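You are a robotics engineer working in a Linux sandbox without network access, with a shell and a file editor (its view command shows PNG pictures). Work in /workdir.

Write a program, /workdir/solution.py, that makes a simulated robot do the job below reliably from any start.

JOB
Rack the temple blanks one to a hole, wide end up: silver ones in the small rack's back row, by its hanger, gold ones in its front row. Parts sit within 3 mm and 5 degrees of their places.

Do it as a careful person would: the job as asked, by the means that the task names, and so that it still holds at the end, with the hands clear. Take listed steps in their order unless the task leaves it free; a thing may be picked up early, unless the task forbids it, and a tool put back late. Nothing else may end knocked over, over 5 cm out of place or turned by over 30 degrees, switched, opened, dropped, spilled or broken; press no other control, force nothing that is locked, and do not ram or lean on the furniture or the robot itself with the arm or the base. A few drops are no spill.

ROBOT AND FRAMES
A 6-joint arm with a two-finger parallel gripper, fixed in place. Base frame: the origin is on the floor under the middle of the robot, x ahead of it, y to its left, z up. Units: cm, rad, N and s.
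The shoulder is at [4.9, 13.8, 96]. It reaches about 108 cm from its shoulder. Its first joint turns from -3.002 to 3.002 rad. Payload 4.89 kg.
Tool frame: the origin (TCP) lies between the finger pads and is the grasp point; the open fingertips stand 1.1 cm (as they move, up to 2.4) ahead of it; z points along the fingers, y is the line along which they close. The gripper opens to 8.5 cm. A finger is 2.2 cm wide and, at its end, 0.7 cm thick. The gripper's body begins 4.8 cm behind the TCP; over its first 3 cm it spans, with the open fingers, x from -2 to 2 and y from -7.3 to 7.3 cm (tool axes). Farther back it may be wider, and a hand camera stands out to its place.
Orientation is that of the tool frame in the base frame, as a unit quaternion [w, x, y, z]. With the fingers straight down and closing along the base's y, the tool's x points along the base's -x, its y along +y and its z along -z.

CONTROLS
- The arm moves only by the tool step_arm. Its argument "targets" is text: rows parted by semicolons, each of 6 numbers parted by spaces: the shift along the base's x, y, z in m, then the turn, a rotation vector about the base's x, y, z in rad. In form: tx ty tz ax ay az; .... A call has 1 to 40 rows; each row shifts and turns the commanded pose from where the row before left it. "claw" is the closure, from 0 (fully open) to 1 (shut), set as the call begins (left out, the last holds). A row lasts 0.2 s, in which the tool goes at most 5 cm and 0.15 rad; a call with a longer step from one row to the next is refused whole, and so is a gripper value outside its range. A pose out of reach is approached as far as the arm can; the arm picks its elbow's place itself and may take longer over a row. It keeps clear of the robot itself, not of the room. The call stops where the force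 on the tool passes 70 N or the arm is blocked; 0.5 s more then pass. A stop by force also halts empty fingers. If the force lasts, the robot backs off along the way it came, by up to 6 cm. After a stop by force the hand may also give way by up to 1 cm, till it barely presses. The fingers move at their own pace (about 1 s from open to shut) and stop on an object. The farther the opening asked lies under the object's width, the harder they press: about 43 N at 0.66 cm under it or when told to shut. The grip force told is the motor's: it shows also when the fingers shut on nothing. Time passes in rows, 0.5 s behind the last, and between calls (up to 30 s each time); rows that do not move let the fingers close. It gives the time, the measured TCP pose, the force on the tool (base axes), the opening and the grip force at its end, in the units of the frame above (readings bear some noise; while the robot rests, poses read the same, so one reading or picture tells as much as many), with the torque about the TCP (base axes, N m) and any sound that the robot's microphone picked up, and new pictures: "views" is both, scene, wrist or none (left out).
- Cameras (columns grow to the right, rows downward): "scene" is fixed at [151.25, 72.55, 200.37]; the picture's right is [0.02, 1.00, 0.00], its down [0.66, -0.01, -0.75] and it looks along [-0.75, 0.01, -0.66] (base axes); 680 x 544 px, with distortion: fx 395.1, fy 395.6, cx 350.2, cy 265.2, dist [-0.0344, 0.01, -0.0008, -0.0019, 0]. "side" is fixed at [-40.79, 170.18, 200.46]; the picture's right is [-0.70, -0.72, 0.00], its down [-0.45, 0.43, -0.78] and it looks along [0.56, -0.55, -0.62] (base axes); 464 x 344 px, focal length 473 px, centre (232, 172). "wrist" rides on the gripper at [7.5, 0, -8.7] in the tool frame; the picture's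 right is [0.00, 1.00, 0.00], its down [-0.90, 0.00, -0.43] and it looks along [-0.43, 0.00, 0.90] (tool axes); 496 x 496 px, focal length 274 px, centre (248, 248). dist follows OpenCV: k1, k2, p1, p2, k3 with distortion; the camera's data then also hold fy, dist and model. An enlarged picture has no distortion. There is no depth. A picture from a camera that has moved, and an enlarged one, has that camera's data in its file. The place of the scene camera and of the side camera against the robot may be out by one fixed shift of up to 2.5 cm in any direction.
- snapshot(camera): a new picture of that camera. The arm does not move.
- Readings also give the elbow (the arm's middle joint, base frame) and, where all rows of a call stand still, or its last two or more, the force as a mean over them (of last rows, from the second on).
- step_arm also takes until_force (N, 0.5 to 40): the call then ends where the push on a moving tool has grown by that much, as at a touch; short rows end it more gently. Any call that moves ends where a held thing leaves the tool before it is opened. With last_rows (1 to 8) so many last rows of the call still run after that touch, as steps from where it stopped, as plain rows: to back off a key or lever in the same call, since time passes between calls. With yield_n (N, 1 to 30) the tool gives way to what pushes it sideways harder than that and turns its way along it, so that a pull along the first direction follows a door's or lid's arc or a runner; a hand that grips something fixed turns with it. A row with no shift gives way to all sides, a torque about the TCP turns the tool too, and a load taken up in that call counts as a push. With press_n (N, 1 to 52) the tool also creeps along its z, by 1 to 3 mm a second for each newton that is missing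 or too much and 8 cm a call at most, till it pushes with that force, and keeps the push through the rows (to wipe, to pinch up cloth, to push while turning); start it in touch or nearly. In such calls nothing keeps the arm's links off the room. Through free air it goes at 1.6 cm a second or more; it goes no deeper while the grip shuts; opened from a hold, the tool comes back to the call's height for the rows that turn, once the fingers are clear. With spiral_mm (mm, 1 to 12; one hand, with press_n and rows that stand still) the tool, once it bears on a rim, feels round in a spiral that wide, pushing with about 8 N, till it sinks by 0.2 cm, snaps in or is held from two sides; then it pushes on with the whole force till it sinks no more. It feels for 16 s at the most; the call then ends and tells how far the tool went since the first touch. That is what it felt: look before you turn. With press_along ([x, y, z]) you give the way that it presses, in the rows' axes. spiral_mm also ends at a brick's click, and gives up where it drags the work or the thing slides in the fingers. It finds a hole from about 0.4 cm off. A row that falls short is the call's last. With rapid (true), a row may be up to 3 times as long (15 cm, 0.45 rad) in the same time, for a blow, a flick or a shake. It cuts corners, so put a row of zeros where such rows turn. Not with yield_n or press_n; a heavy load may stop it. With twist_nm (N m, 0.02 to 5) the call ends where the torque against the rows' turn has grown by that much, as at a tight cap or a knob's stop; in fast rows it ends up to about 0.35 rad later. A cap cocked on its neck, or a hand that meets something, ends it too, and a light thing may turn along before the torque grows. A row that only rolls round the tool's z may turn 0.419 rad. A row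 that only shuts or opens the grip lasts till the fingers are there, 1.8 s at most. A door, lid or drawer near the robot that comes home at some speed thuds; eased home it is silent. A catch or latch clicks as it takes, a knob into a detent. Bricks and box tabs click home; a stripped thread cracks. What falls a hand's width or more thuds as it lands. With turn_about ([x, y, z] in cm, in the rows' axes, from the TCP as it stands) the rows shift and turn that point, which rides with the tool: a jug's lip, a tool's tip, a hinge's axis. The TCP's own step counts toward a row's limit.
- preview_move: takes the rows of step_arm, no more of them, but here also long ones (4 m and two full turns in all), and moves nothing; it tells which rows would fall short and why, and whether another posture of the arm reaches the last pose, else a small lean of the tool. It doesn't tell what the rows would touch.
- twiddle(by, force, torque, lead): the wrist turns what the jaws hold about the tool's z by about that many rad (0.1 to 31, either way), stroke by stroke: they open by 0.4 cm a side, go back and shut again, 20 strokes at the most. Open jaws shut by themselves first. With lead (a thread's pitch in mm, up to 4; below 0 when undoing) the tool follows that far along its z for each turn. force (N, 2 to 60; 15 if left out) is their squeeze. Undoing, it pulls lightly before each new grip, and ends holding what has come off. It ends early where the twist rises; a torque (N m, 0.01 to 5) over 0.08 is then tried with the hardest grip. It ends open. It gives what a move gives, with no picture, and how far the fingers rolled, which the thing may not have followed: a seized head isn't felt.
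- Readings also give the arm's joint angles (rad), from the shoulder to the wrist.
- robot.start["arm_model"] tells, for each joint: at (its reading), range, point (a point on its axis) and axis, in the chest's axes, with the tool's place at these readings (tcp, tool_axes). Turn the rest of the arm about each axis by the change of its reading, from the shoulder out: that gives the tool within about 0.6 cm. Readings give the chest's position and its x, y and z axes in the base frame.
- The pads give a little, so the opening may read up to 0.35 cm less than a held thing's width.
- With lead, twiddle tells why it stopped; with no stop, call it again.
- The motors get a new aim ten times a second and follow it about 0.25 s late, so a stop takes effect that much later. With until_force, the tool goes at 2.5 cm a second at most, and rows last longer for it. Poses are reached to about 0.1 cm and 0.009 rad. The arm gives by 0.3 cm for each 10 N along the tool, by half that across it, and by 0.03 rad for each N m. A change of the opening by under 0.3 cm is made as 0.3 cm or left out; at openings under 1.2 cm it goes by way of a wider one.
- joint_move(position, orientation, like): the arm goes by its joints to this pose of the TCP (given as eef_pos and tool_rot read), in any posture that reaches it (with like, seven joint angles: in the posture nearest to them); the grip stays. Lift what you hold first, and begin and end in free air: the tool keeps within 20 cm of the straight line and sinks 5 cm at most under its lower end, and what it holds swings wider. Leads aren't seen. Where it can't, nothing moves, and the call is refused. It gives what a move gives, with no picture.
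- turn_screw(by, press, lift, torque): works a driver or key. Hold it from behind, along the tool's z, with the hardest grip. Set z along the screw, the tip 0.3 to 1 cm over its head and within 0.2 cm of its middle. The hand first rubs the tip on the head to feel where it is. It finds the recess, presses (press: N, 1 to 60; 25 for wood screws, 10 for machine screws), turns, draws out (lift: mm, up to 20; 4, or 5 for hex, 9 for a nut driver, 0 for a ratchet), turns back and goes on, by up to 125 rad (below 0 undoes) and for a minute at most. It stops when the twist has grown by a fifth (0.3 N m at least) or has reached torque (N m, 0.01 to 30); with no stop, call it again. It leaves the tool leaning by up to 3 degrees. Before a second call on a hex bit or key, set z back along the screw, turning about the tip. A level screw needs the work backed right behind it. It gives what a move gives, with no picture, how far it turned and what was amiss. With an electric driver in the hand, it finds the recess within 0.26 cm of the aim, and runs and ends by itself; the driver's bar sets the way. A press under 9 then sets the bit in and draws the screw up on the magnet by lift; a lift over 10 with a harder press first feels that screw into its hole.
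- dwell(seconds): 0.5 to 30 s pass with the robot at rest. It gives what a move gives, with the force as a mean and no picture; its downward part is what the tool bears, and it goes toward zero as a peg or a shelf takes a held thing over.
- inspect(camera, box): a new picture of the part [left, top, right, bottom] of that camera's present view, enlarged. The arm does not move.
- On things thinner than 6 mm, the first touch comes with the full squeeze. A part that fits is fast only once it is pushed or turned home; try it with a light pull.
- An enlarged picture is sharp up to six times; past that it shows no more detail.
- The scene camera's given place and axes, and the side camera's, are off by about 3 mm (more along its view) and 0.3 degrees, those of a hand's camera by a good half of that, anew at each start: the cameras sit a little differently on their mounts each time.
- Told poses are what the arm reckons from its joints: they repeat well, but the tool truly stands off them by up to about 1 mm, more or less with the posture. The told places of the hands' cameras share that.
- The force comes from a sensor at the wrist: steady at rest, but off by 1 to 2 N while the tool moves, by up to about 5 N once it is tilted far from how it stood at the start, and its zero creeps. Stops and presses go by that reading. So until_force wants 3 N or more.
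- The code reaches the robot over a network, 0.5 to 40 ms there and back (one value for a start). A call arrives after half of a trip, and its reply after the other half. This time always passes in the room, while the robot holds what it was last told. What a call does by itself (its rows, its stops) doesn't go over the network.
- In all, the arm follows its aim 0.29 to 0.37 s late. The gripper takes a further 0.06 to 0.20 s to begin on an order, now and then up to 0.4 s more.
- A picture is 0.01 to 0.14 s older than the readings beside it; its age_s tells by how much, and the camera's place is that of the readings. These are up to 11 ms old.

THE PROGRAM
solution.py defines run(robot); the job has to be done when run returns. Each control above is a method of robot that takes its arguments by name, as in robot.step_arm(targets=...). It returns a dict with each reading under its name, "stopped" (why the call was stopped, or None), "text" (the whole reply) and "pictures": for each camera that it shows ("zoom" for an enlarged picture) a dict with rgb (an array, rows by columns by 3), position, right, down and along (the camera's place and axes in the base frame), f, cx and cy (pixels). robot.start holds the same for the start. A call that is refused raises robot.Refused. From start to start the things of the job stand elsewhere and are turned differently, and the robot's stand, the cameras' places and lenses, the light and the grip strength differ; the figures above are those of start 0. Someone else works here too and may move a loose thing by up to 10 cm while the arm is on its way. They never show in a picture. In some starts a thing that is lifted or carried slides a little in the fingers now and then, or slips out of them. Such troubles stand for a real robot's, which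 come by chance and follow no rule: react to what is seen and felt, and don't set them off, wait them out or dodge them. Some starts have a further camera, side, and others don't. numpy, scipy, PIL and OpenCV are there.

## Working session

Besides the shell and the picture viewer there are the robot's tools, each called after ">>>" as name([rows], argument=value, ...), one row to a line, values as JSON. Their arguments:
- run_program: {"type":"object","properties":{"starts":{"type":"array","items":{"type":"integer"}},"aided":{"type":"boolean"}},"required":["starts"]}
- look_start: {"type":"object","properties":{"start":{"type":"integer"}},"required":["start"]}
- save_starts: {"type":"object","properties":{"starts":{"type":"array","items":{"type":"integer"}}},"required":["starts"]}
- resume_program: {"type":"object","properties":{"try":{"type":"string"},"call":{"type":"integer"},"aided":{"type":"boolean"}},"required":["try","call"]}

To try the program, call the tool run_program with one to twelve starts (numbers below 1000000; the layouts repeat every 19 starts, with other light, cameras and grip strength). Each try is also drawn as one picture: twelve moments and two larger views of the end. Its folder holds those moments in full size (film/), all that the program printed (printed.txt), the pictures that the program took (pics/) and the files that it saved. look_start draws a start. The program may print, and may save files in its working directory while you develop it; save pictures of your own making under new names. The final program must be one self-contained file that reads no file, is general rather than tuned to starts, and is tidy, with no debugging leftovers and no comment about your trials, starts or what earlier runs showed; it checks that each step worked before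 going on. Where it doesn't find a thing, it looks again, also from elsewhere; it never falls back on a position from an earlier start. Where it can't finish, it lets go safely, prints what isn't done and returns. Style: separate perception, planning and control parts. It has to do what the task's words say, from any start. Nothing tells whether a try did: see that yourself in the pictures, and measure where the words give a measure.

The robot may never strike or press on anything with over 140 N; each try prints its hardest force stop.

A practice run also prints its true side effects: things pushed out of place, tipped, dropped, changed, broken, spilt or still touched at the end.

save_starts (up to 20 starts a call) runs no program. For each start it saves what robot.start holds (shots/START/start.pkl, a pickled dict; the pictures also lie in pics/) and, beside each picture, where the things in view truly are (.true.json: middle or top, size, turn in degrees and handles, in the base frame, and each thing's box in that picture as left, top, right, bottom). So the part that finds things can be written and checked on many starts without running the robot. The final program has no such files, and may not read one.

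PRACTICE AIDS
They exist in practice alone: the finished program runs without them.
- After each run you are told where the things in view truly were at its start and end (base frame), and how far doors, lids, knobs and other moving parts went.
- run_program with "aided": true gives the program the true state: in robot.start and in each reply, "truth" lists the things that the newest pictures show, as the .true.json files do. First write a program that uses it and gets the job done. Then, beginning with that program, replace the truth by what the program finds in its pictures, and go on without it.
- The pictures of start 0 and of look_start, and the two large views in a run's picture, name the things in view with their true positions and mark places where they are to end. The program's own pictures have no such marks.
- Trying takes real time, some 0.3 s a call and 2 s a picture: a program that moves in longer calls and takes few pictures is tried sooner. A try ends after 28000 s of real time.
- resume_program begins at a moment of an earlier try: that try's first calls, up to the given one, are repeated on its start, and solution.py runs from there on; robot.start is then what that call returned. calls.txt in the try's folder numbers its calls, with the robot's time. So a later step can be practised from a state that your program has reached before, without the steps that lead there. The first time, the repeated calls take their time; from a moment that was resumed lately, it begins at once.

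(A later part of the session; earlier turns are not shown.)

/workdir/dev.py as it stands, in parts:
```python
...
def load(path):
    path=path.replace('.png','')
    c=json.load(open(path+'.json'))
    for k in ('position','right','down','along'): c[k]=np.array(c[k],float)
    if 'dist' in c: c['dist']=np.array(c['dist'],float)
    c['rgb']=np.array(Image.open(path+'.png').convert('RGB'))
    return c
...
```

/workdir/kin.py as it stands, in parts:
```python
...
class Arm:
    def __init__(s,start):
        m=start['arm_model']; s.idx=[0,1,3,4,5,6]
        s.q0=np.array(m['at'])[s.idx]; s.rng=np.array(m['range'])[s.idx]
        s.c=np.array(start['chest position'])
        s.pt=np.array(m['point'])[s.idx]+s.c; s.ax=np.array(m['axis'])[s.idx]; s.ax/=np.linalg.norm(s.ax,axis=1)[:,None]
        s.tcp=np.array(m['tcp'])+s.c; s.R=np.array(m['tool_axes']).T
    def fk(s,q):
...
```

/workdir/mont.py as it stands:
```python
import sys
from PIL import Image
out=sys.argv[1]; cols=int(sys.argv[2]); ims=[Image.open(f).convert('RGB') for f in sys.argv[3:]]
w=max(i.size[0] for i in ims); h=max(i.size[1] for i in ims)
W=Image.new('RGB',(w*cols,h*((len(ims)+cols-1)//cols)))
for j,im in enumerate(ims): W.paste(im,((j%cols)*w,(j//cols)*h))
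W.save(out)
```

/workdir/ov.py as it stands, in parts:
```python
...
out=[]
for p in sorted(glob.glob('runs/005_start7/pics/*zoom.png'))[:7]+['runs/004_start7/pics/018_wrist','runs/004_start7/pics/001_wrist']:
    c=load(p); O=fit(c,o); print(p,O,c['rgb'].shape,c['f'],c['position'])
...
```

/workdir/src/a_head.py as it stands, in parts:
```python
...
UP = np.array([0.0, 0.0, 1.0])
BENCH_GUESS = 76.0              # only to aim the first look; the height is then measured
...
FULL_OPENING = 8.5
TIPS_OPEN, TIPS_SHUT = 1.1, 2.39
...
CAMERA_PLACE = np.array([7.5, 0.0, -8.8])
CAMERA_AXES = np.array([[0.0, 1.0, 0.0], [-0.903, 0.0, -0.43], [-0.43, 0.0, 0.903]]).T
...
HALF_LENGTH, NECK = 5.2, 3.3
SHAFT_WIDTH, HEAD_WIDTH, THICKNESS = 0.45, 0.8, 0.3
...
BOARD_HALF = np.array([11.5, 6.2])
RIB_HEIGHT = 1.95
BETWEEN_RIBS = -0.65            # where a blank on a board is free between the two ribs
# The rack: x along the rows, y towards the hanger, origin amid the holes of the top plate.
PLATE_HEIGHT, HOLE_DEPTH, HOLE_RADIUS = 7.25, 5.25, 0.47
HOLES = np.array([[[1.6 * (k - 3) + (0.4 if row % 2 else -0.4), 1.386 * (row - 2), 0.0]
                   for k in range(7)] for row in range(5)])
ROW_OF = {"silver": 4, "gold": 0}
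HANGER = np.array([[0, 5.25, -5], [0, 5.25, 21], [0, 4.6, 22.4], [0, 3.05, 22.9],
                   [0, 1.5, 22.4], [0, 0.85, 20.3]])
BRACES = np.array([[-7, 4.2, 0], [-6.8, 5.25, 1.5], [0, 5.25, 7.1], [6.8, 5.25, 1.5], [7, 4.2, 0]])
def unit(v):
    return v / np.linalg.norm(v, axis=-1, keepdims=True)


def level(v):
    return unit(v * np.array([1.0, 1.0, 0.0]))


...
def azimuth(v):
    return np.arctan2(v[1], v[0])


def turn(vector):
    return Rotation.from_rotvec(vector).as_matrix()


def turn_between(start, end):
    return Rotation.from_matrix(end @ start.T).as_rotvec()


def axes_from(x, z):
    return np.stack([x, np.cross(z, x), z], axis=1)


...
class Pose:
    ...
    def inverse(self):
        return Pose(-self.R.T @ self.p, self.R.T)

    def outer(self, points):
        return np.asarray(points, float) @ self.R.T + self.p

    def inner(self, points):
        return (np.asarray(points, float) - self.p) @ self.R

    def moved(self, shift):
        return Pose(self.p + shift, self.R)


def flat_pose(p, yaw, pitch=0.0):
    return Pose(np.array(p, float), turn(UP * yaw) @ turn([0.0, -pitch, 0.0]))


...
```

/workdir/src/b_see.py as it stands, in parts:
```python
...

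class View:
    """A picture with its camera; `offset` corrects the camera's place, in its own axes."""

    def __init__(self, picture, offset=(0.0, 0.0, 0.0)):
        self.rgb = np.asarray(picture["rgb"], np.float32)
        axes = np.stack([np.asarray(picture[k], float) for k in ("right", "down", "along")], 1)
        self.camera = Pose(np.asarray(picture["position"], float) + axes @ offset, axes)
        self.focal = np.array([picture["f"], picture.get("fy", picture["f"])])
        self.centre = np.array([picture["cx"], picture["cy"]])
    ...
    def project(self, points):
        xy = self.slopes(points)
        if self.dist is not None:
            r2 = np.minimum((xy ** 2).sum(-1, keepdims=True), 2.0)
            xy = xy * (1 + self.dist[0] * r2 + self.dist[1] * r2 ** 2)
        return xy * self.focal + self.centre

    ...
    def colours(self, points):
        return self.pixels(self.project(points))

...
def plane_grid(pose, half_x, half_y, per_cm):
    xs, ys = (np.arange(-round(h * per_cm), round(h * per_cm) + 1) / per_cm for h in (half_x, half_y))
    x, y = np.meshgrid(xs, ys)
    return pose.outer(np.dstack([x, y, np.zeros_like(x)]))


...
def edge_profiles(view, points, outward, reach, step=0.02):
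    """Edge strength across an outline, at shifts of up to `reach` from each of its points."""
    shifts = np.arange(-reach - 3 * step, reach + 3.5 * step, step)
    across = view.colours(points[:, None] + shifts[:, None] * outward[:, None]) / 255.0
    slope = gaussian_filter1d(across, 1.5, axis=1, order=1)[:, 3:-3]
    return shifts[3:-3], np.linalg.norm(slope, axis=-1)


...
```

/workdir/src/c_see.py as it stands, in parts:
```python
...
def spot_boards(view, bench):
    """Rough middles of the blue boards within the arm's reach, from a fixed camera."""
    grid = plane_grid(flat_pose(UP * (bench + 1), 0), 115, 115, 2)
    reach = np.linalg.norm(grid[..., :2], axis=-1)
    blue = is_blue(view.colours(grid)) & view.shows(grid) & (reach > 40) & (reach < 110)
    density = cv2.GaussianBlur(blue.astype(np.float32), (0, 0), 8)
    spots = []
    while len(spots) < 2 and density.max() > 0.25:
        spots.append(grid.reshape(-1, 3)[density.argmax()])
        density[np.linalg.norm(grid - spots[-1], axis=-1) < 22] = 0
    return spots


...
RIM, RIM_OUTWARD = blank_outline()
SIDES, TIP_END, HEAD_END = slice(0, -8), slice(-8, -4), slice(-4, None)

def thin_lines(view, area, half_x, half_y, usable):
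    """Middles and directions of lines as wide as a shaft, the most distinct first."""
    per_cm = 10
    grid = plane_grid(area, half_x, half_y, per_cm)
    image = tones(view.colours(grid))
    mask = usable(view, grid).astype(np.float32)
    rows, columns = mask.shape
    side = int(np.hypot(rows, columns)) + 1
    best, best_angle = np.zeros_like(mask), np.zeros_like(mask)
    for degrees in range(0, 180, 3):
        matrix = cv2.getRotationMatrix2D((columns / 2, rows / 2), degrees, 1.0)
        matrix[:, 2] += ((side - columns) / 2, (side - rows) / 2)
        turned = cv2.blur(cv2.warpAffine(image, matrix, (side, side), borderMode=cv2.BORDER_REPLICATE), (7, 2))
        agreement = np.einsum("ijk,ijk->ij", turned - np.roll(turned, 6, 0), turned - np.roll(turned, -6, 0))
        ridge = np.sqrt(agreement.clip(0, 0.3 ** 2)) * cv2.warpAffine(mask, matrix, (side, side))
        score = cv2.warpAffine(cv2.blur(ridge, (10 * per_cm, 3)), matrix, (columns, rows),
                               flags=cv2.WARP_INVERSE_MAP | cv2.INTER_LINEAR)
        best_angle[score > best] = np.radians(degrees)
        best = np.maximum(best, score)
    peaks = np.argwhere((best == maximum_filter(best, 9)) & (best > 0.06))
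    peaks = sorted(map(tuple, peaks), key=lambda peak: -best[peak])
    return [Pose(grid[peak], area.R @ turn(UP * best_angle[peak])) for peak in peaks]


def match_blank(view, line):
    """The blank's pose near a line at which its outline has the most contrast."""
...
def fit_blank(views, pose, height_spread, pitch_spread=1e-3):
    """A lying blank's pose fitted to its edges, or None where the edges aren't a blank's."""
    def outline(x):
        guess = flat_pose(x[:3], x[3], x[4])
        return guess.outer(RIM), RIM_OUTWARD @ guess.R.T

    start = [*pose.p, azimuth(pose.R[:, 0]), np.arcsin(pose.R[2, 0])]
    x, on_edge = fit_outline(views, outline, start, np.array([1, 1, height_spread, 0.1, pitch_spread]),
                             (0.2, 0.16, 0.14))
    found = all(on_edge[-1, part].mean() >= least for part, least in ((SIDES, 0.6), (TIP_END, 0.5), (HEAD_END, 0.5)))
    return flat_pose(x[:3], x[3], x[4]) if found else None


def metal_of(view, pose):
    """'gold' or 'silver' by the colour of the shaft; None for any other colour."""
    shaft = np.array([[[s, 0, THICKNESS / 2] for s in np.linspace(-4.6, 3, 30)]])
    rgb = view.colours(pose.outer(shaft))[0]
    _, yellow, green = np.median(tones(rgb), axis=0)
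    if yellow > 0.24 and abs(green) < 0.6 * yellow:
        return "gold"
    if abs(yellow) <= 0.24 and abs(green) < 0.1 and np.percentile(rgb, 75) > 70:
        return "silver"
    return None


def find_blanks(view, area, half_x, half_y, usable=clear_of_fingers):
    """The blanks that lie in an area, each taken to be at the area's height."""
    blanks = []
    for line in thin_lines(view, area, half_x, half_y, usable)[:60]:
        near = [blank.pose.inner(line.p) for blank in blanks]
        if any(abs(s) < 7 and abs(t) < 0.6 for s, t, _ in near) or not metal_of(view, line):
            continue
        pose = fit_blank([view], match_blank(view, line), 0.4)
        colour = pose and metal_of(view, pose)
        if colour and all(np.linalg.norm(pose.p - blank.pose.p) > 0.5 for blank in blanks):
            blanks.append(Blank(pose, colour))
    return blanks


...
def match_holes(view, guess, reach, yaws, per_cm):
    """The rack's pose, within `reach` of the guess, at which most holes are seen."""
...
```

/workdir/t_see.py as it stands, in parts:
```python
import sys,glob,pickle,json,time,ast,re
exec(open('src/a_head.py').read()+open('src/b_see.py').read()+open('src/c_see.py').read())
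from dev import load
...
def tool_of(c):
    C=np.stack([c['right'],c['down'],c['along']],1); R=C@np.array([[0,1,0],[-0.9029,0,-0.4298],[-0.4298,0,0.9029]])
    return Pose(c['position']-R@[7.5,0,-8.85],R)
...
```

```bash
cd /workdir/src; python - <<'E'
import re
s=open('b_see.py').read()
s=s.replace('''    across = view.colours(points[:, None] + shifts[:, None] * outward[:, None]) / 255.0
''','''    across = view.colours(points[:, None] + shifts[:, None] * outward[:, None]) @ OPPONENTS.T
''')
s=s.replace('''class View:''','''OPPONENTS = np.array([[0.2, 0.2, 0.2], [0.6, 0.0, -0.6], [-0.9, 1.8, -0.9]]) / 255


class View:''')
s=s.replace("(reach > 40) & (reach < 110)","(reach > 40) & (reach < 110)")
open('b_see.py','w').write(s)
s=open('c_see.py').read()
s=s.replace("grid = plane_grid(flat_pose(UP * (bench + 1), 0), 115, 115, 2)","grid = plane_grid(flat_pose([55, 0, bench + 1], 0), 55, 110, 2)")
s=s.replace("ridge = np.sqrt(agreement.clip(0, 0.3 ** 2)) * cv2","ridge = np.tanh(np.sqrt(np.maximum(agreement, 0)) / 0.4) * cv2")
s=s.replace("(best > 0.06))","(best > 0.15))")
s=s.replace("SIDES, TIP_END, HEAD_END = slice(0, -8), slice(-8, -4), slice(-4, None)","SHAFT_SIDES, HEAD_SIDES, TIP_END, HEAD_END = slice(0, -16), slice(-16, -8), slice(-8, -4), slice(-4, None)")
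s=s.replace('''    found = all(on_edge[-1, part].mean() >= least for part, least in ((SIDES, 0.6), (TIP_END, 0.5), (HEAD_END, 0.5)))
    return flat_pose(x[:3], x[3], x[4]) if found else None''','''    shaft, head, tip, top = (on_edge[-1, part].mean() for part in (SHAFT_SIDES, HEAD_SIDES, TIP_END, HEAD_END))
    return flat_pose(x[:3], x[3], x[4]) if shaft > 0.6 and head >= 0.5 and max(tip, top) >= 0.5 else None''')
s=s.replace("abs(green) < 0.6 * yellow","0 < green < 1.3 * yellow")
s=s.replace("pose = fit_blank([view], match_blank(view, line), 0.4)","pose = fit_blank([view], match_blank(view, line), 0.15)")
open('c_see.py','w').write(s)
E
cd ..; python t_see.py | tail -n +20
```

```text
1 off [ 0.128 -0.067  0.414] rack (array([63.739, 60.866, 82.995]), np.float64(-45.24612425941328), array([64.236, 61.359, 82.995])) [] 0.4
[(array([42.731, 75.659, 76.   ]), np.float64(154.50244903564453)), (array([78.383, 45.293, 76.   ]), np.float64(129.80556869506836))]
   over 4 [ 0.116 -0.113  0.1   -0.178  1.   ] [0.073 0.047 0.087 0.314 0.   ] 0.4
   near 7 [ 0.069  0.019  0.05  -0.357  1.   ] [0.053 0.042 0.046 0.229 0.   ] 0.4
   zoom 7 [ 0.091  0.025  0.021 -0.342  1.   ] [0.047 0.035 0.037 0.244 0.   ] 0.3
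   over 7 [-0.065  0.049  0.078 -0.298  1.   ] [0.108 0.069 0.148 0.26  0.   ] 0.4
   near 7 [ 0.045  0.024  0.004 -0.128  1.   ] [0.055 0.053 0.026 0.183 0.   ] 0.4
   zoom 7 [ 0.05   0.025 -0.001 -0.195  1.   ] [0.059 0.051 0.024 0.15  0.   ] 0.5
2 off [-0.164  0.11  -0.094] rack (array([70.708, 39.609, 82.887]), np.float64(-45.16731474920428), array([71.204, 40.102, 82.887])) [] 0.4
[(array([48.551, 53.055, 76.   ]), np.float64(131.30860900878906)), (array([81.011, 18.814, 76.   ]), np.float64(121.32869529724123))]
   over 3 [-0.154 -0.097  0.153  0.096  1.   ] [0.032 0.026 0.071 0.178 0.   ] 0.4
   near 6 [-0.124  0.017  0.006 -0.062  1.   ] [0.07  0.023 0.037 0.3   0.   ] 0.4
   zoom 5 [-0.107  0.016 -0.031 -0.182  1.   ] [0.04  0.018 0.004 0.143 0.   ] 0.4
   over 5 [-0.216  0.074  0.033 -0.106  1.   ] [0.031 0.062 0.1   0.271 0.   ] 0.4
   near 7 [-0.104  0.068 -0.017 -0.008  1.   ] [0.033 0.03  0.049 0.337 0.   ] 0.4
   zoom 7 [-0.09   0.058 -0.029 -0.051  1.   ] [0.02  0.03  0.03  0.333 0.   ] 0.3
9 off [0.099 0.016 0.212] rack (array([63.637, 46.673, 82.871]), np.float64(-44.965876153665214), array([64.132, 47.169, 82.871])) [[64.2, 47.2, 91.2]] 0.4
[(array([41.533, 57.108, 76.   ]), np.float64(109.59228134155273)), (array([77.144, 27.245, 76.   ]), np.float64(147.09475708007815))]
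   over 3 [-0.39   0.087  0.023  0.327  1.   ] [0.515 0.273 0.08  0.338 0.   ] 0.4
   near 7 [-0.046 -0.019 -0.025 -0.01   1.   ] [0.029 0.039 0.021 0.272 0.   ] 0.4
   zoom 5 [-0.032 -0.031 -0.046  0.049  1.   ] [0.032 0.036 0.021 0.183 0.   ] 0.9
   over 5 [-0.157  0.105 -0.009  0.092  1.   ] [0.072 0.187 0.305 0.288 0.   ] 0.5
   near 7 [-0.032 -0.008 -0.026  0.161  1.   ] [0.026 0.045 0.05  0.165 0.   ] 0.4
   zoom 5 [-0.031 -0.012 -0.037  0.24   1.   ] [0.024 0.047 0.031 0.139 0.   ] 0.4
13 off [-0.063  0.187  0.399] rack (array([67.143, 43.133, 82.917]), np.float64(-45.022059634592544), array([67.638, 43.627, 82.917])) [[67.7, 43.7, 91.2]] 0.4
[(array([45.276, 54.993, 76.   ]), np.float64(148.86102676391602)), (array([79.796, 24.322, 76.   ]), np.float64(125.27242279052736))]
   over 4 [-0.149 -0.004  0.129 -0.045  1.   ] [0.114 0.07  0.16  0.209 0.   ] 0.4
   near 6 [-0.023  0.043  0.012 -0.128  1.   ] [0.04  0.043 0.042 0.246 0.   ] 0.4
   zoom 6 [ 0.577  0.062  0.031 -0.383  1.   ] [1.275 0.05  0.055 0.779 0.   ] 1.0
   over 2 [-0.2   -0.015  0.001 -0.183  1.   ] [0.014 0.001 0.057 0.378 0.   ] 0.4
   near 7 [-0.013  0.05   0.016  0.193  1.   ] [0.052 0.037 0.054 0.316 0.   ] 0.5
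   zoom 8 [-0.275  0.54  -0.02  15.858  0.875] [ 0.691  1.327  0.055 41.692  0.331] 0.5
15 off [-0.142 -0.207 -0.01 ] rack (array([63.716, 46.957, 82.561]), np.float64(-45.167433833058304), array([64.213, 47.451, 82.561])) [[64.2, 47.2, 91.2]] 0.4
[(array([39.568, 57.281, 76.   ]), np.float64(141.6048355102539)), (array([75.034, 25.035, 76.   ]), np.float64(149.03623962402347))]
   over 0 0.4
   near 6 [-0.028  0.053  0.079 -0.065  1.   ] [0.063 0.06  0.067 0.311 0.   ] 0.4
   zoom 7 [ 0.003  0.033  0.053 -0.096  1.   ] [0.039 0.061 0.058 0.272 0.   ] 0.4
   over 0 0.3
   near 7 [ 0.029  0.09   0.068 -0.158  1.   ] [0.049 0.05  0.09  0.172 0.   ] 0.4
   zoom 7 [ 0.068  0.067  0.017 -0.077  1.   ] [0.051 0.055 0.097 0.19  0.   ] 0.4
17 off [-0.048  0.089 -0.204] rack (array([70.529, 60.816, 83.008]), np.float64(-44.766411928077666), array([71.022, 61.313, 83.008])) [] 0.4
[(array([46.618, 71.296, 76.   ]), np.float64(113.55226516723634)), (array([81.075, 40.784, 76.   ]), np.float64(141.84276962280273))]
   over 0 0.3
   near 6 [-0.081  0.039  0.123  0.575  1.   ] [0.044 0.051 0.117 0.284 0.   ] 0.6
   zoom 6 [-0.04   0.071  0.028  0.421  1.   ] [0.037 0.024 0.026 0.183 0.   ] 0.5
   over 3 [-0.213  0.259  0.171 -0.092  1.   ] [0.048 0.084 0.189 0.413 0.   ] 0.3
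   near 7 [-0.028  0.087  0.036  0.003  1.   ] [0.043 0.036 0.052 0.315 0.   ] 0.3
   zoom 6 [0.001 0.091 0.026 0.094 1.   ] [0.029 0.022 0.029 0.295 0.   ] 0.7
```

```bash
cd /workdir/src; cat > e_plan.py <<'E'
# ======================================================================================
# Planning
# ======================================================================================

JOINTS = [0, 1, 3, 4, 5, 6]     # the arm's six joints among the seven readings
NARROW, RELEASE = 1.5, 1.35     # openings: to pass between blanks, to let go in the rack
ABOVE = 4.0                     # from where a lying blank is looked at and approached
HOVER = 1.8                     # of a carried blank's tip over the rack's plate
ROOM = 1.5                      # clearance kept on the way


class Arm:
    """The arm's kinematics, in the posture (elbow up, wrist unflipped) that it starts in."""

    def __init__(self, start):
        model = start["arm_model"]
        chest = Pose(np.array(start["chest position"]), np.array(start["chest axes"]).T)
        self.rest = np.array(model["at"])[JOINTS]
        self.points = chest.outer(np.array(model["point"])[JOINTS])
        self.axes = unit(np.array(model["axis"])[JOINTS]) @ chest.R.T
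        self.skews = np.cross(np.eye(3), self.axes[:, None])
        self.rest_tool = chest @ Pose(np.array(model["tcp"]), np.array(model["tool_axes"]).T)
        self.low, self.high = np.array(model["range"])[JOINTS].T + [[0.05], [-0.05]]
        self.low[2] = 0.33                      # not quite stretched
        self.low[4], self.high[4] = 0.35, 2.8   # away from the wrist's singular postures

    def chain(self, q):
        """The tool's pose, and a point on each joint's axis with its direction."""
        angles = (q - self.rest)[:, None, None]
        turns = np.eye(3) + np.sin(angles) * self.skews + (1 - np.cos(angles)) * self.skews @ self.skews
        R, p, points, axes = np.eye(3), np.zeros(3), [], []
        for point, axis, rotation in zip(self.points, self.axes, turns):
            points.append(R @ point + p)
            axes.append(R @ axis)
            R = R @ rotation
            p = points[-1] - R @ point
        return Pose(p, R) @ self.rest_tool, np.array(points), np.array(axes)

    def converge(self, pose, q):
        for _ in range(30):
            tool, points, axes = self.chain(q)
            error = np.concatenate([pose.p - tool.p, 30 * turn_between(tool.R, pose.R)])
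            if np.linalg.norm(error) < 0.02:
                return q
            jacobian = np.vstack([np.cross(axes, tool.p - points).T, 30 * axes.T])
            step = jacobian.T @ np.linalg.solve(jacobian @ jacobian.T + 0.3 * np.eye(6), error)
            q = q + step * min(1.0, 0.4 / np.abs(step).max())
            q[2] = max(q[2], 0.2)
        return None

    def solve(self, pose, near=None):
        """Joint angles for a pose, continuing from `near` if given; None if out of reach."""
        if near is None:
            seed = self.rest + np.eye(6)[0] * (azimuth(pose.p) - azimuth(self.rest_tool.p))
            seeds = [np.append(seed[:5], roll) for roll in np.arange(-2, 2) * np.pi / 2]
            q = self.converge(pose, max(seeds, key=lambda s: np.sum(self.chain(s)[0].R * pose.R)))
            if q is not None:
                q[5] = (q[5] + np.pi) % (2 * np.pi) - np.pi
        else:
            q = self.converge(pose, near)
        return q if q is not None and (q >= self.low).all() and (q <= self.high).all() else None

    def link_beads(self, q):
        _, points, axes = self.chain(q)
        elbow, first, second, third = points[2:]
        across, down = unit(second - first), unit(third - second - axes[5] * ((third - second) @ axes[5]))
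        crossing = third - axes[5] * ((third - second) @ axes[5])
        return np.vstack([beads(elbow, first, 4.4), beads(first - 2.5 * across, second, 4.4),
                          beads(second - 2.5 * down, crossing, 4.4),
                          beads(crossing - 2.5 * axes[5], crossing + 14.5 * axes[5], 4.3)])


def beads(start, end, radius):
    """A capsule as a row of spheres: x, y, z and radius."""
    count = int(np.linalg.norm(np.subtract(end, start)) / (0.6 * radius)) + 2
    return np.column_stack([np.linspace(start, end, count), np.full(count, radius)])


def placed(pose, spheres):
    return np.column_stack([pose.outer(spheres[:, :3]), spheres[:, 3]])


def hand_beads(opening):
    """Spheres in the tool frame: those of the fingertips, and those of the rest of the hand."""
    h, back = opening / 2, (TIPS_SHUT - TIPS_OPEN) * (opening / FULL_OPENING) ** 2
    knuckle = 5.6 + 0.25 * h
    tips = [beads([x, h + 0.35, -1.0 - back], [x, h + 0.35, 2.04 - back], 0.35) for x in (-0.75, 0, 0.75)]
    tips.append(beads([0, h + 0.75, -1.5 - back], [0, h + 0.75, 1.1 - back], 0.7))
    links = [beads([0, h + 1.0, -1.2 - back], [0, h + 2.55, -2.65 - back], 0.85),
             beads([0, h + 2.55, -2.9 - back], [0, knuckle - 0.3, -6.5], 1.1),
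             beads([0, knuckle - 0.3, -6.5], [0, 3, -8.35], 1.1)]
    links += [beads([x, h + 0.7, -2.3 - back], [x, 1.3, -7.5], 1.0) for x in (-1, 1)]
    body = [beads([8.2, 0, -10.3], [8.2, 0, -10.3], 2.2), beads([4, 0, -12], [8, 0, -11], 1.2),
            beads([-4, 0, -9.6], [-4, 0, -10.4], 2.6)]
    mirror = np.array([1, -1, 1, 1])
    return np.vstack(tips + [b * mirror for b in tips]), np.vstack(links + [b * mirror for b in links] + body)


def box_gap(spheres, pose, low, high):
    local = pose.inner(spheres[:, :3])
    beyond = np.maximum(np.array(low) - local, local - np.array(high))
    distance = np.linalg.norm(np.maximum(beyond, 0), axis=1) + np.minimum(beyond.max(1), 0)
    return (distance - spheres[:, 3]).min()


def rod_gap(spheres, starts, ends, radius):
    offsets, spans = spheres[:, None, :3] - starts, ends - starts
    t = np.clip((offsets * spans).sum(-1) / (spans * spans).sum(-1), 0, 1)
    return (np.linalg.norm(offsets - t[..., None] * spans, axis=-1) - spheres[:, 3:]).min() - radius


class Cell:
    """What is known of the workplace."""

    def __init__(self):
        self.bench = BENCH_GUESS
        self.rack = None
        self.boards = []
        self.lying = []                         # blanks still to be racked
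        self.lanes = []                         # poses in which a blank rests on a board's ribs
        self.filled = set()                     # (row, place) of the racked blanks

    def hole(self, slot):
        return self.rack.outer(HOLES[slot])

    def rack_gap(self, spheres):
        if self.rack is None:
            return (spheres[:, 2] - spheres[:, 3]).min() - (self.bench + PLATE_HEIGHT + HANGER[:, 2].max())
        hanger, braces = self.rack.outer(HANGER), self.rack.outer(BRACES)
        return min(box_gap(spheres, self.rack, [-7.5, -4.7, -PLATE_HEIGHT], [7.5, 4.7, 0.2]),
                   box_gap(spheres, self.rack, [-7.6, -6.2, -PLATE_HEIGHT], [7.6, 7.4, 1.2 - PLATE_HEIGHT]),
                   rod_gap(spheres, hanger[:-1], hanger[1:], 0.38), rod_gap(spheres, braces[:-1], braces[1:], 0.25))

    def low_gap(self, spheres):
        """To the bench, the boards with the blanks on them, and the racked blanks."""
        gaps = [(spheres[:, 2] - spheres[:, 3]).min() - self.bench]
        gaps += [box_gap(spheres, board, [*-BOARD_HALF, 0], [*BOARD_HALF, RIB_HEIGHT + THICKNESS])
                 for board in self.boards]
        if self.filled:
            feet = np.array([self.hole(slot) for slot in self.filled])
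            gaps.append(rod_gap(spheres, feet, feet + UP * (2 * HALF_LENGTH - HOLE_DEPTH - 0.4), 0.5))
        return min(gaps)


def grip_pose(lean, along, depth):
    """A blank's pose in the tool frame, its tip on the camera's side and `lean` ahead.

    The tool's axis meets it at `along`, `depth` behind the fingertips.
    """
    c, s = np.cos(lean), np.sin(lean)
    axes = axes_from(np.array([-c, 0, -s]), np.array([s, 0, -c]))
    return Pose(np.array([0, 0, TIPS_SHUT - depth]) - along * axes[:, 0], axes)


def head_grip(lean):
    return grip_pose(lean, 4.7, 0.72 - 0.5 * np.sin(lean))


def looking(place, target, forward):
    """The tool's pose that puts its camera at `place`, with the fingers towards `forward`."""
    along = unit(target - place)
    down = unit(forward - along * (forward @ along))
    axes = axes_from(np.cross(down, along), along) @ CAMERA_AXES.T
    return Pose(place - axes @ CAMERA_PLACE, axes)


class Planner:
    def __init__(self, arm, cell):
        self.arm, self.cell = arm, cell

    def gap(self, pose, q, shape):
        """The clearance of the whole arm; `shape` holds the spheres that ride with the tool."""
        spheres = np.vstack([placed(pose, shape), self.arm.link_beads(q)])
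        return min(self.cell.rack_gap(spheres), self.cell.low_gap(spheres))

    @staticmethod
    def shape(opening, grip=None):
        held = [] if grip is None else [placed(grip, beads([-4.8, 0, 0], [4.8, 0, 0], 0.4))]
        return np.vstack([*hand_beads(opening), *held])

    def work_margin(self, poses, opening):
        """How well the arm fits at poses in which the fingertips are at work; below 0 it doesn't."""
        tips, rest = hand_beads(opening)
        q, margin = None, np.inf
        for pose in poses:
            q = self.arm.solve(pose, q)
            if q is None:
                return -np.inf
            links = self.arm.link_beads(q)
            margin = min(margin, self.cell.rack_gap(placed(pose, tips)) - 0.2,
                         self.cell.rack_gap(placed(pose, rest)) - 0.6, self.cell.low_gap(placed(pose, rest)) - 0.3,
                         self.cell.rack_gap(links) - 1.2, self.cell.low_gap(links) - 1.2)
        return margin

    def leg(self, start, end, shape, need):
        """Poses from one set of joint angles to another with the TCP on a line; None if not clear."""
        a, b = self.arm.chain(start)[0], self.arm.chain(end)[0]
        count = int(max(np.linalg.norm(b.p - a.p) / 2.0, np.abs(end - start).max() / 0.1)) + 1
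        poses = []
        for t in np.arange(1, count + 1) / count:
            guide = start + t * (end - start)
            pose = Pose(a.p + t * (b.p - a.p), self.arm.chain(guide)[0].R)
            q = self.arm.solve(pose, guide)
            if q is None or self.gap(pose, q, shape) < need:
                return None
            poses.append(pose)
        return poses

    def route(self, q, goal, opening, grip=None):
        """The shortest clear way to a pose, as legs of poses, with up to two stops between."""
        shape, here, end = self.shape(opening, grip), self.arm.chain(q)[0], self.arm.solve(goal)
        if end is None:
            return None
        need = min(ROOM, self.gap(here, q, shape) - 0.1, self.gap(goal, end, shape) - 0.1)
        retreats = [(0, 4), (4, 1), (4, 7), (9, 3), (9, 12), (15, 7), (15, 20), (24, 14), (24, 28)]

        def stops(pose, joints):
            poses = [pose.moved(UP * up - level(pose.p) * back) for back, up in retreats]
            options = [(pose, joints)] + [(p, self.arm.solve(p, joints)) for p in poses]
            return [(p.p, j) for p, j in options if j is not None and (j is joints or self.gap(p, j, shape) >= need)]

        first, last, legs = stops(here, q), stops(goal, end), {}

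        def length(pair):
            corners = [here.p, first[pair[0]][0], last[pair[1]][0], goal.p]
            return np.linalg.norm(np.diff(corners, axis=0), axis=1).sum() + 3 * np.count_nonzero(pair)

        for i, j in sorted(itertools.product(range(len(first)), range(len(last))), key=length):
            joints = [q] + [first[i][1]] * (i > 0) + [last[j][1]] * (j > 0) + [end]
            way = []
            for a, b in zip(joints, joints[1:]):
                key = (a.tobytes(), b.tobytes())
                if key not in legs:
                    legs[key] = self.leg(a, b, shape, need)
                if legs[key] is None:
                    break
                way.append(legs[key])
            else:
                return way[:-1] + [way[-1][:-1] + [goal]]
        return None

    def viewpoint(self, target, forward, heights):
        """A pose that shows a point from above and in front, ahead of the fingers."""
        shape = self.shape(FULL_OPENING)
        for slant, height in itertools.product((0.3, 0.45, 0.6, 0.8, 1.0, 1.3), heights):
            place = target + height * (UP - slant * forward)
            pose = looking(place, place + turn(np.cross(forward, UP) * 0.2) @ (target - place), forward)
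            q = self.arm.solve(pose)
            if q is not None and self.gap(pose, q, shape) > ROOM:
                return pose
        return None

    def seat(self, slot, swing):
        """A blank's pose in a hole, its flat turned by `swing` from the rack's front."""
        forward = self.cell.rack.R @ np.array([np.sin(swing), np.cos(swing), 0.0])
        return Pose(self.cell.hole(slot) + UP * (HALF_LENGTH - HOLE_DEPTH), axes_from(UP, -forward))

    def insertion(self, slot, grip):
        """The swing and the standoff with which a blank so held can go into a hole, or None.

        The hand comes slantwise from the row's empty end, so that its fingers end short of the
        neighbour.
        """
        swings = (50, 46, 42) if slot[0] == ROW_OF["silver"] else (55, 50, 46, 60, 42)
        for swing in np.radians(swings):
            seat = self.seat(slot, swing)
            low, back = seat @ grip.inverse(), seat.R[:, 2]
            high = low.moved(UP * (HOLE_DEPTH + HOVER))
            if self.work_margin([high, low.moved(UP * 3.5), low, low.moved(back * 2.5)], RELEASE) < 0:
                continue
            for standoff in (6.0, 3.0, 0.0):
                hover = high.moved(back * standoff)
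                q = self.arm.solve(hover)
                if q is not None and self.gap(hover, q, self.shape(HEAD_WIDTH, grip)) > 0.7:
                    return swing, standoff
        return None

    def can_pick(self, pose, grip):
        tool = pose @ grip.inverse()
        return self.work_margin([tool.moved(UP * ABOVE), tool], NARROW) >= 0

    def direct_grip(self, pose, slot):
        """A grip on the wide end that both takes the blank from the ribs and racks it, or None."""
        for lean in np.radians((25, 28, 22, 31, 19, 35)):
            if self.can_pick(pose, head_grip(lean)) and self.insertion(slot, head_grip(lean)):
                return head_grip(lean)
        return None

    def staging(self, blank, slot, depth):
        """A grip on the shaft, and where on a board to lay the blank for a direct grip; or None."""
        others = [other.pose.outer(np.linspace([-5, 0, 0], [5, 0, 0], 11))
                  for other in self.cell.lying if other is not blank]
        lanes = [lane for lane in self.cell.lanes
                 if not any((np.abs(lane.inner(points)[:, :2]) < (8, 2.3)).all(1).any() for points in others)]
        places = []
        for lane in sorted(lanes, key=lambda lane: np.linalg.norm(lane.p - blank.pose.p)):
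            between = Pose(lane.outer([BETWEEN_RIBS, 0, 0]), lane.R)
            for degrees in (0, 180, 173, 187, 168, 192):
                places.append(between @ flat_pose(np.zeros(3), np.radians(degrees)) @ flat_pose([-BETWEEN_RIBS, 0, 0], 0))
        usable = {}
        for lean, flip in itertools.product(np.radians((0, -10, 10, -20, 20, -30, 30, -40)), (0.0, np.pi)):
            grip = grip_pose(lean, 0.0, depth) @ flat_pose(np.zeros(3), flip)
            if not self.can_pick(blank.pose, grip):
                continue
            for index, place in enumerate(places):
                if usable.get(index, True) and self.can_pick(place, grip):
                    if index not in usable:
                        usable[index] = self.direct_grip(place, slot) is not None
                    if usable[index]:
                        return grip, place
        return None


E
cd ..; sed -i 's/PLATE_HEIGHT, HOLE_DEPTH, HOLE_RADIUS = 7.25, 5.25, 0.47/PLATE_HEIGHT, HOLE_DEPTH, HOLE_RADIUS = 7.0, 5.0, 0.47/; s/\[0, 5.25, 21\], \[0, 4.6, 22.4\], \[0, 3.05, 22.9\]/[0, 5.25, 21.2], [0, 4.6, 22.6], [0, 3.05, 23.15]/; s/\[0, 1.5, 22.4\], \[0, 0.85, 20.3\]/[0, 1.5, 22.6], [0, 0.85, 20.3]/' src/a_head.py
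cat > t_ov.py <<'E'
from t_see import *
import t_see
exec(open('src/e_plan.py').read())
from PIL import Image
st=pickle.load(open('shots/7/start.pkl','rb')); arm=Arm(st)
print(open('runs/004_start7/printed.txt').read()[:0])
rack=flat_pose([60.1,50.2,83],-np.pi/4)
outs=[]
for z,w in (('022_zoom','019_wrist'),('026_zoom','024_wrist'),('014_zoom','013_wrist')):
    tool=tool_of(load('runs/004_start7/pics/'+w)); q=arm.solve(tool)
    c=load('runs/004_start7/pics/'+z); v=View(c)
    if not outs:
        r2=match_holes(v,rack,4,[0.],10); sh=r2.p-rack.p; print(sh)
    S=np.vstack([placed(tool,np.vstack(hand_beads(0.8))),arm.link_beads(q)])
    im=np.ascontiguousarray(c['rgb']); m=np.zeros(im.shape[:2],np.uint8)
    for s_ in S:
        uv=v.project(s_[:3]+sh); r=s_[3]*v.focal[0]/v.camera.inner(s_[:3])[2]
        cv2.circle(m,(int(uv[0]),int(uv[1])),int(round(r)),255,-1)
    cv2.drawContours(im,cv2.findContours(m,cv2.RETR_LIST,cv2.CHAIN_APPROX_NONE)[0],-1,(255,0,0),1)
    for pl in (HANGER,BRACES): cv2.polylines(im,[v.project(rack.outer(pl)+sh).astype(np.int32)],False,(0,255,0),1)
    outs.append(im[:540,:680])
st=pickle.load(open('shots/2/start.pkl','rb')); arm=Arm(st)
L=[l for l in open('runs/006_start2/printed.txt') if ' at [' in l][:2]
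for l,zs in zip(L,(('002','003'),('006','007'))):
    q=np.array(eval(l[l.rindex('['):]))[JOINTS]; tool=arm.chain(q)[0]
    S=np.vstack([placed(tool,np.vstack(hand_beads(1.5))),arm.link_beads(q)])
    for z in zs[:1+(len(outs)<4)]:
        c=load(f'runs/006_start2/pics/{z}_zoom'); v=View(c)
        im=np.ascontiguousarray(c['rgb']); m=np.zeros(im.shape[:2],np.uint8)
        for s_ in S:
            uv=v.project(s_[:3]); r=s_[3]*v.focal[0]/v.camera.inner(s_[:3])[2]
            cv2.circle(m,(int(uv[0]),int(uv[1])),int(round(r)),255,-1)
        cv2.drawContours(im,cv2.findContours(m,cv2.RETR_LIST,cv2.CHAIN_APPROX_NONE)[0],-1,(255,0,0),1)
        outs.append(im[:540,:680])
for i,im in enumerate(outs): Image.fromarray(im).save(f'tmp/q{i}.png')
E
python t_ov.py && python mont.py tmp/a.png 3 tmp/q[0-5].png
```

```text
[-0.99  -3.111  0.   ]
```

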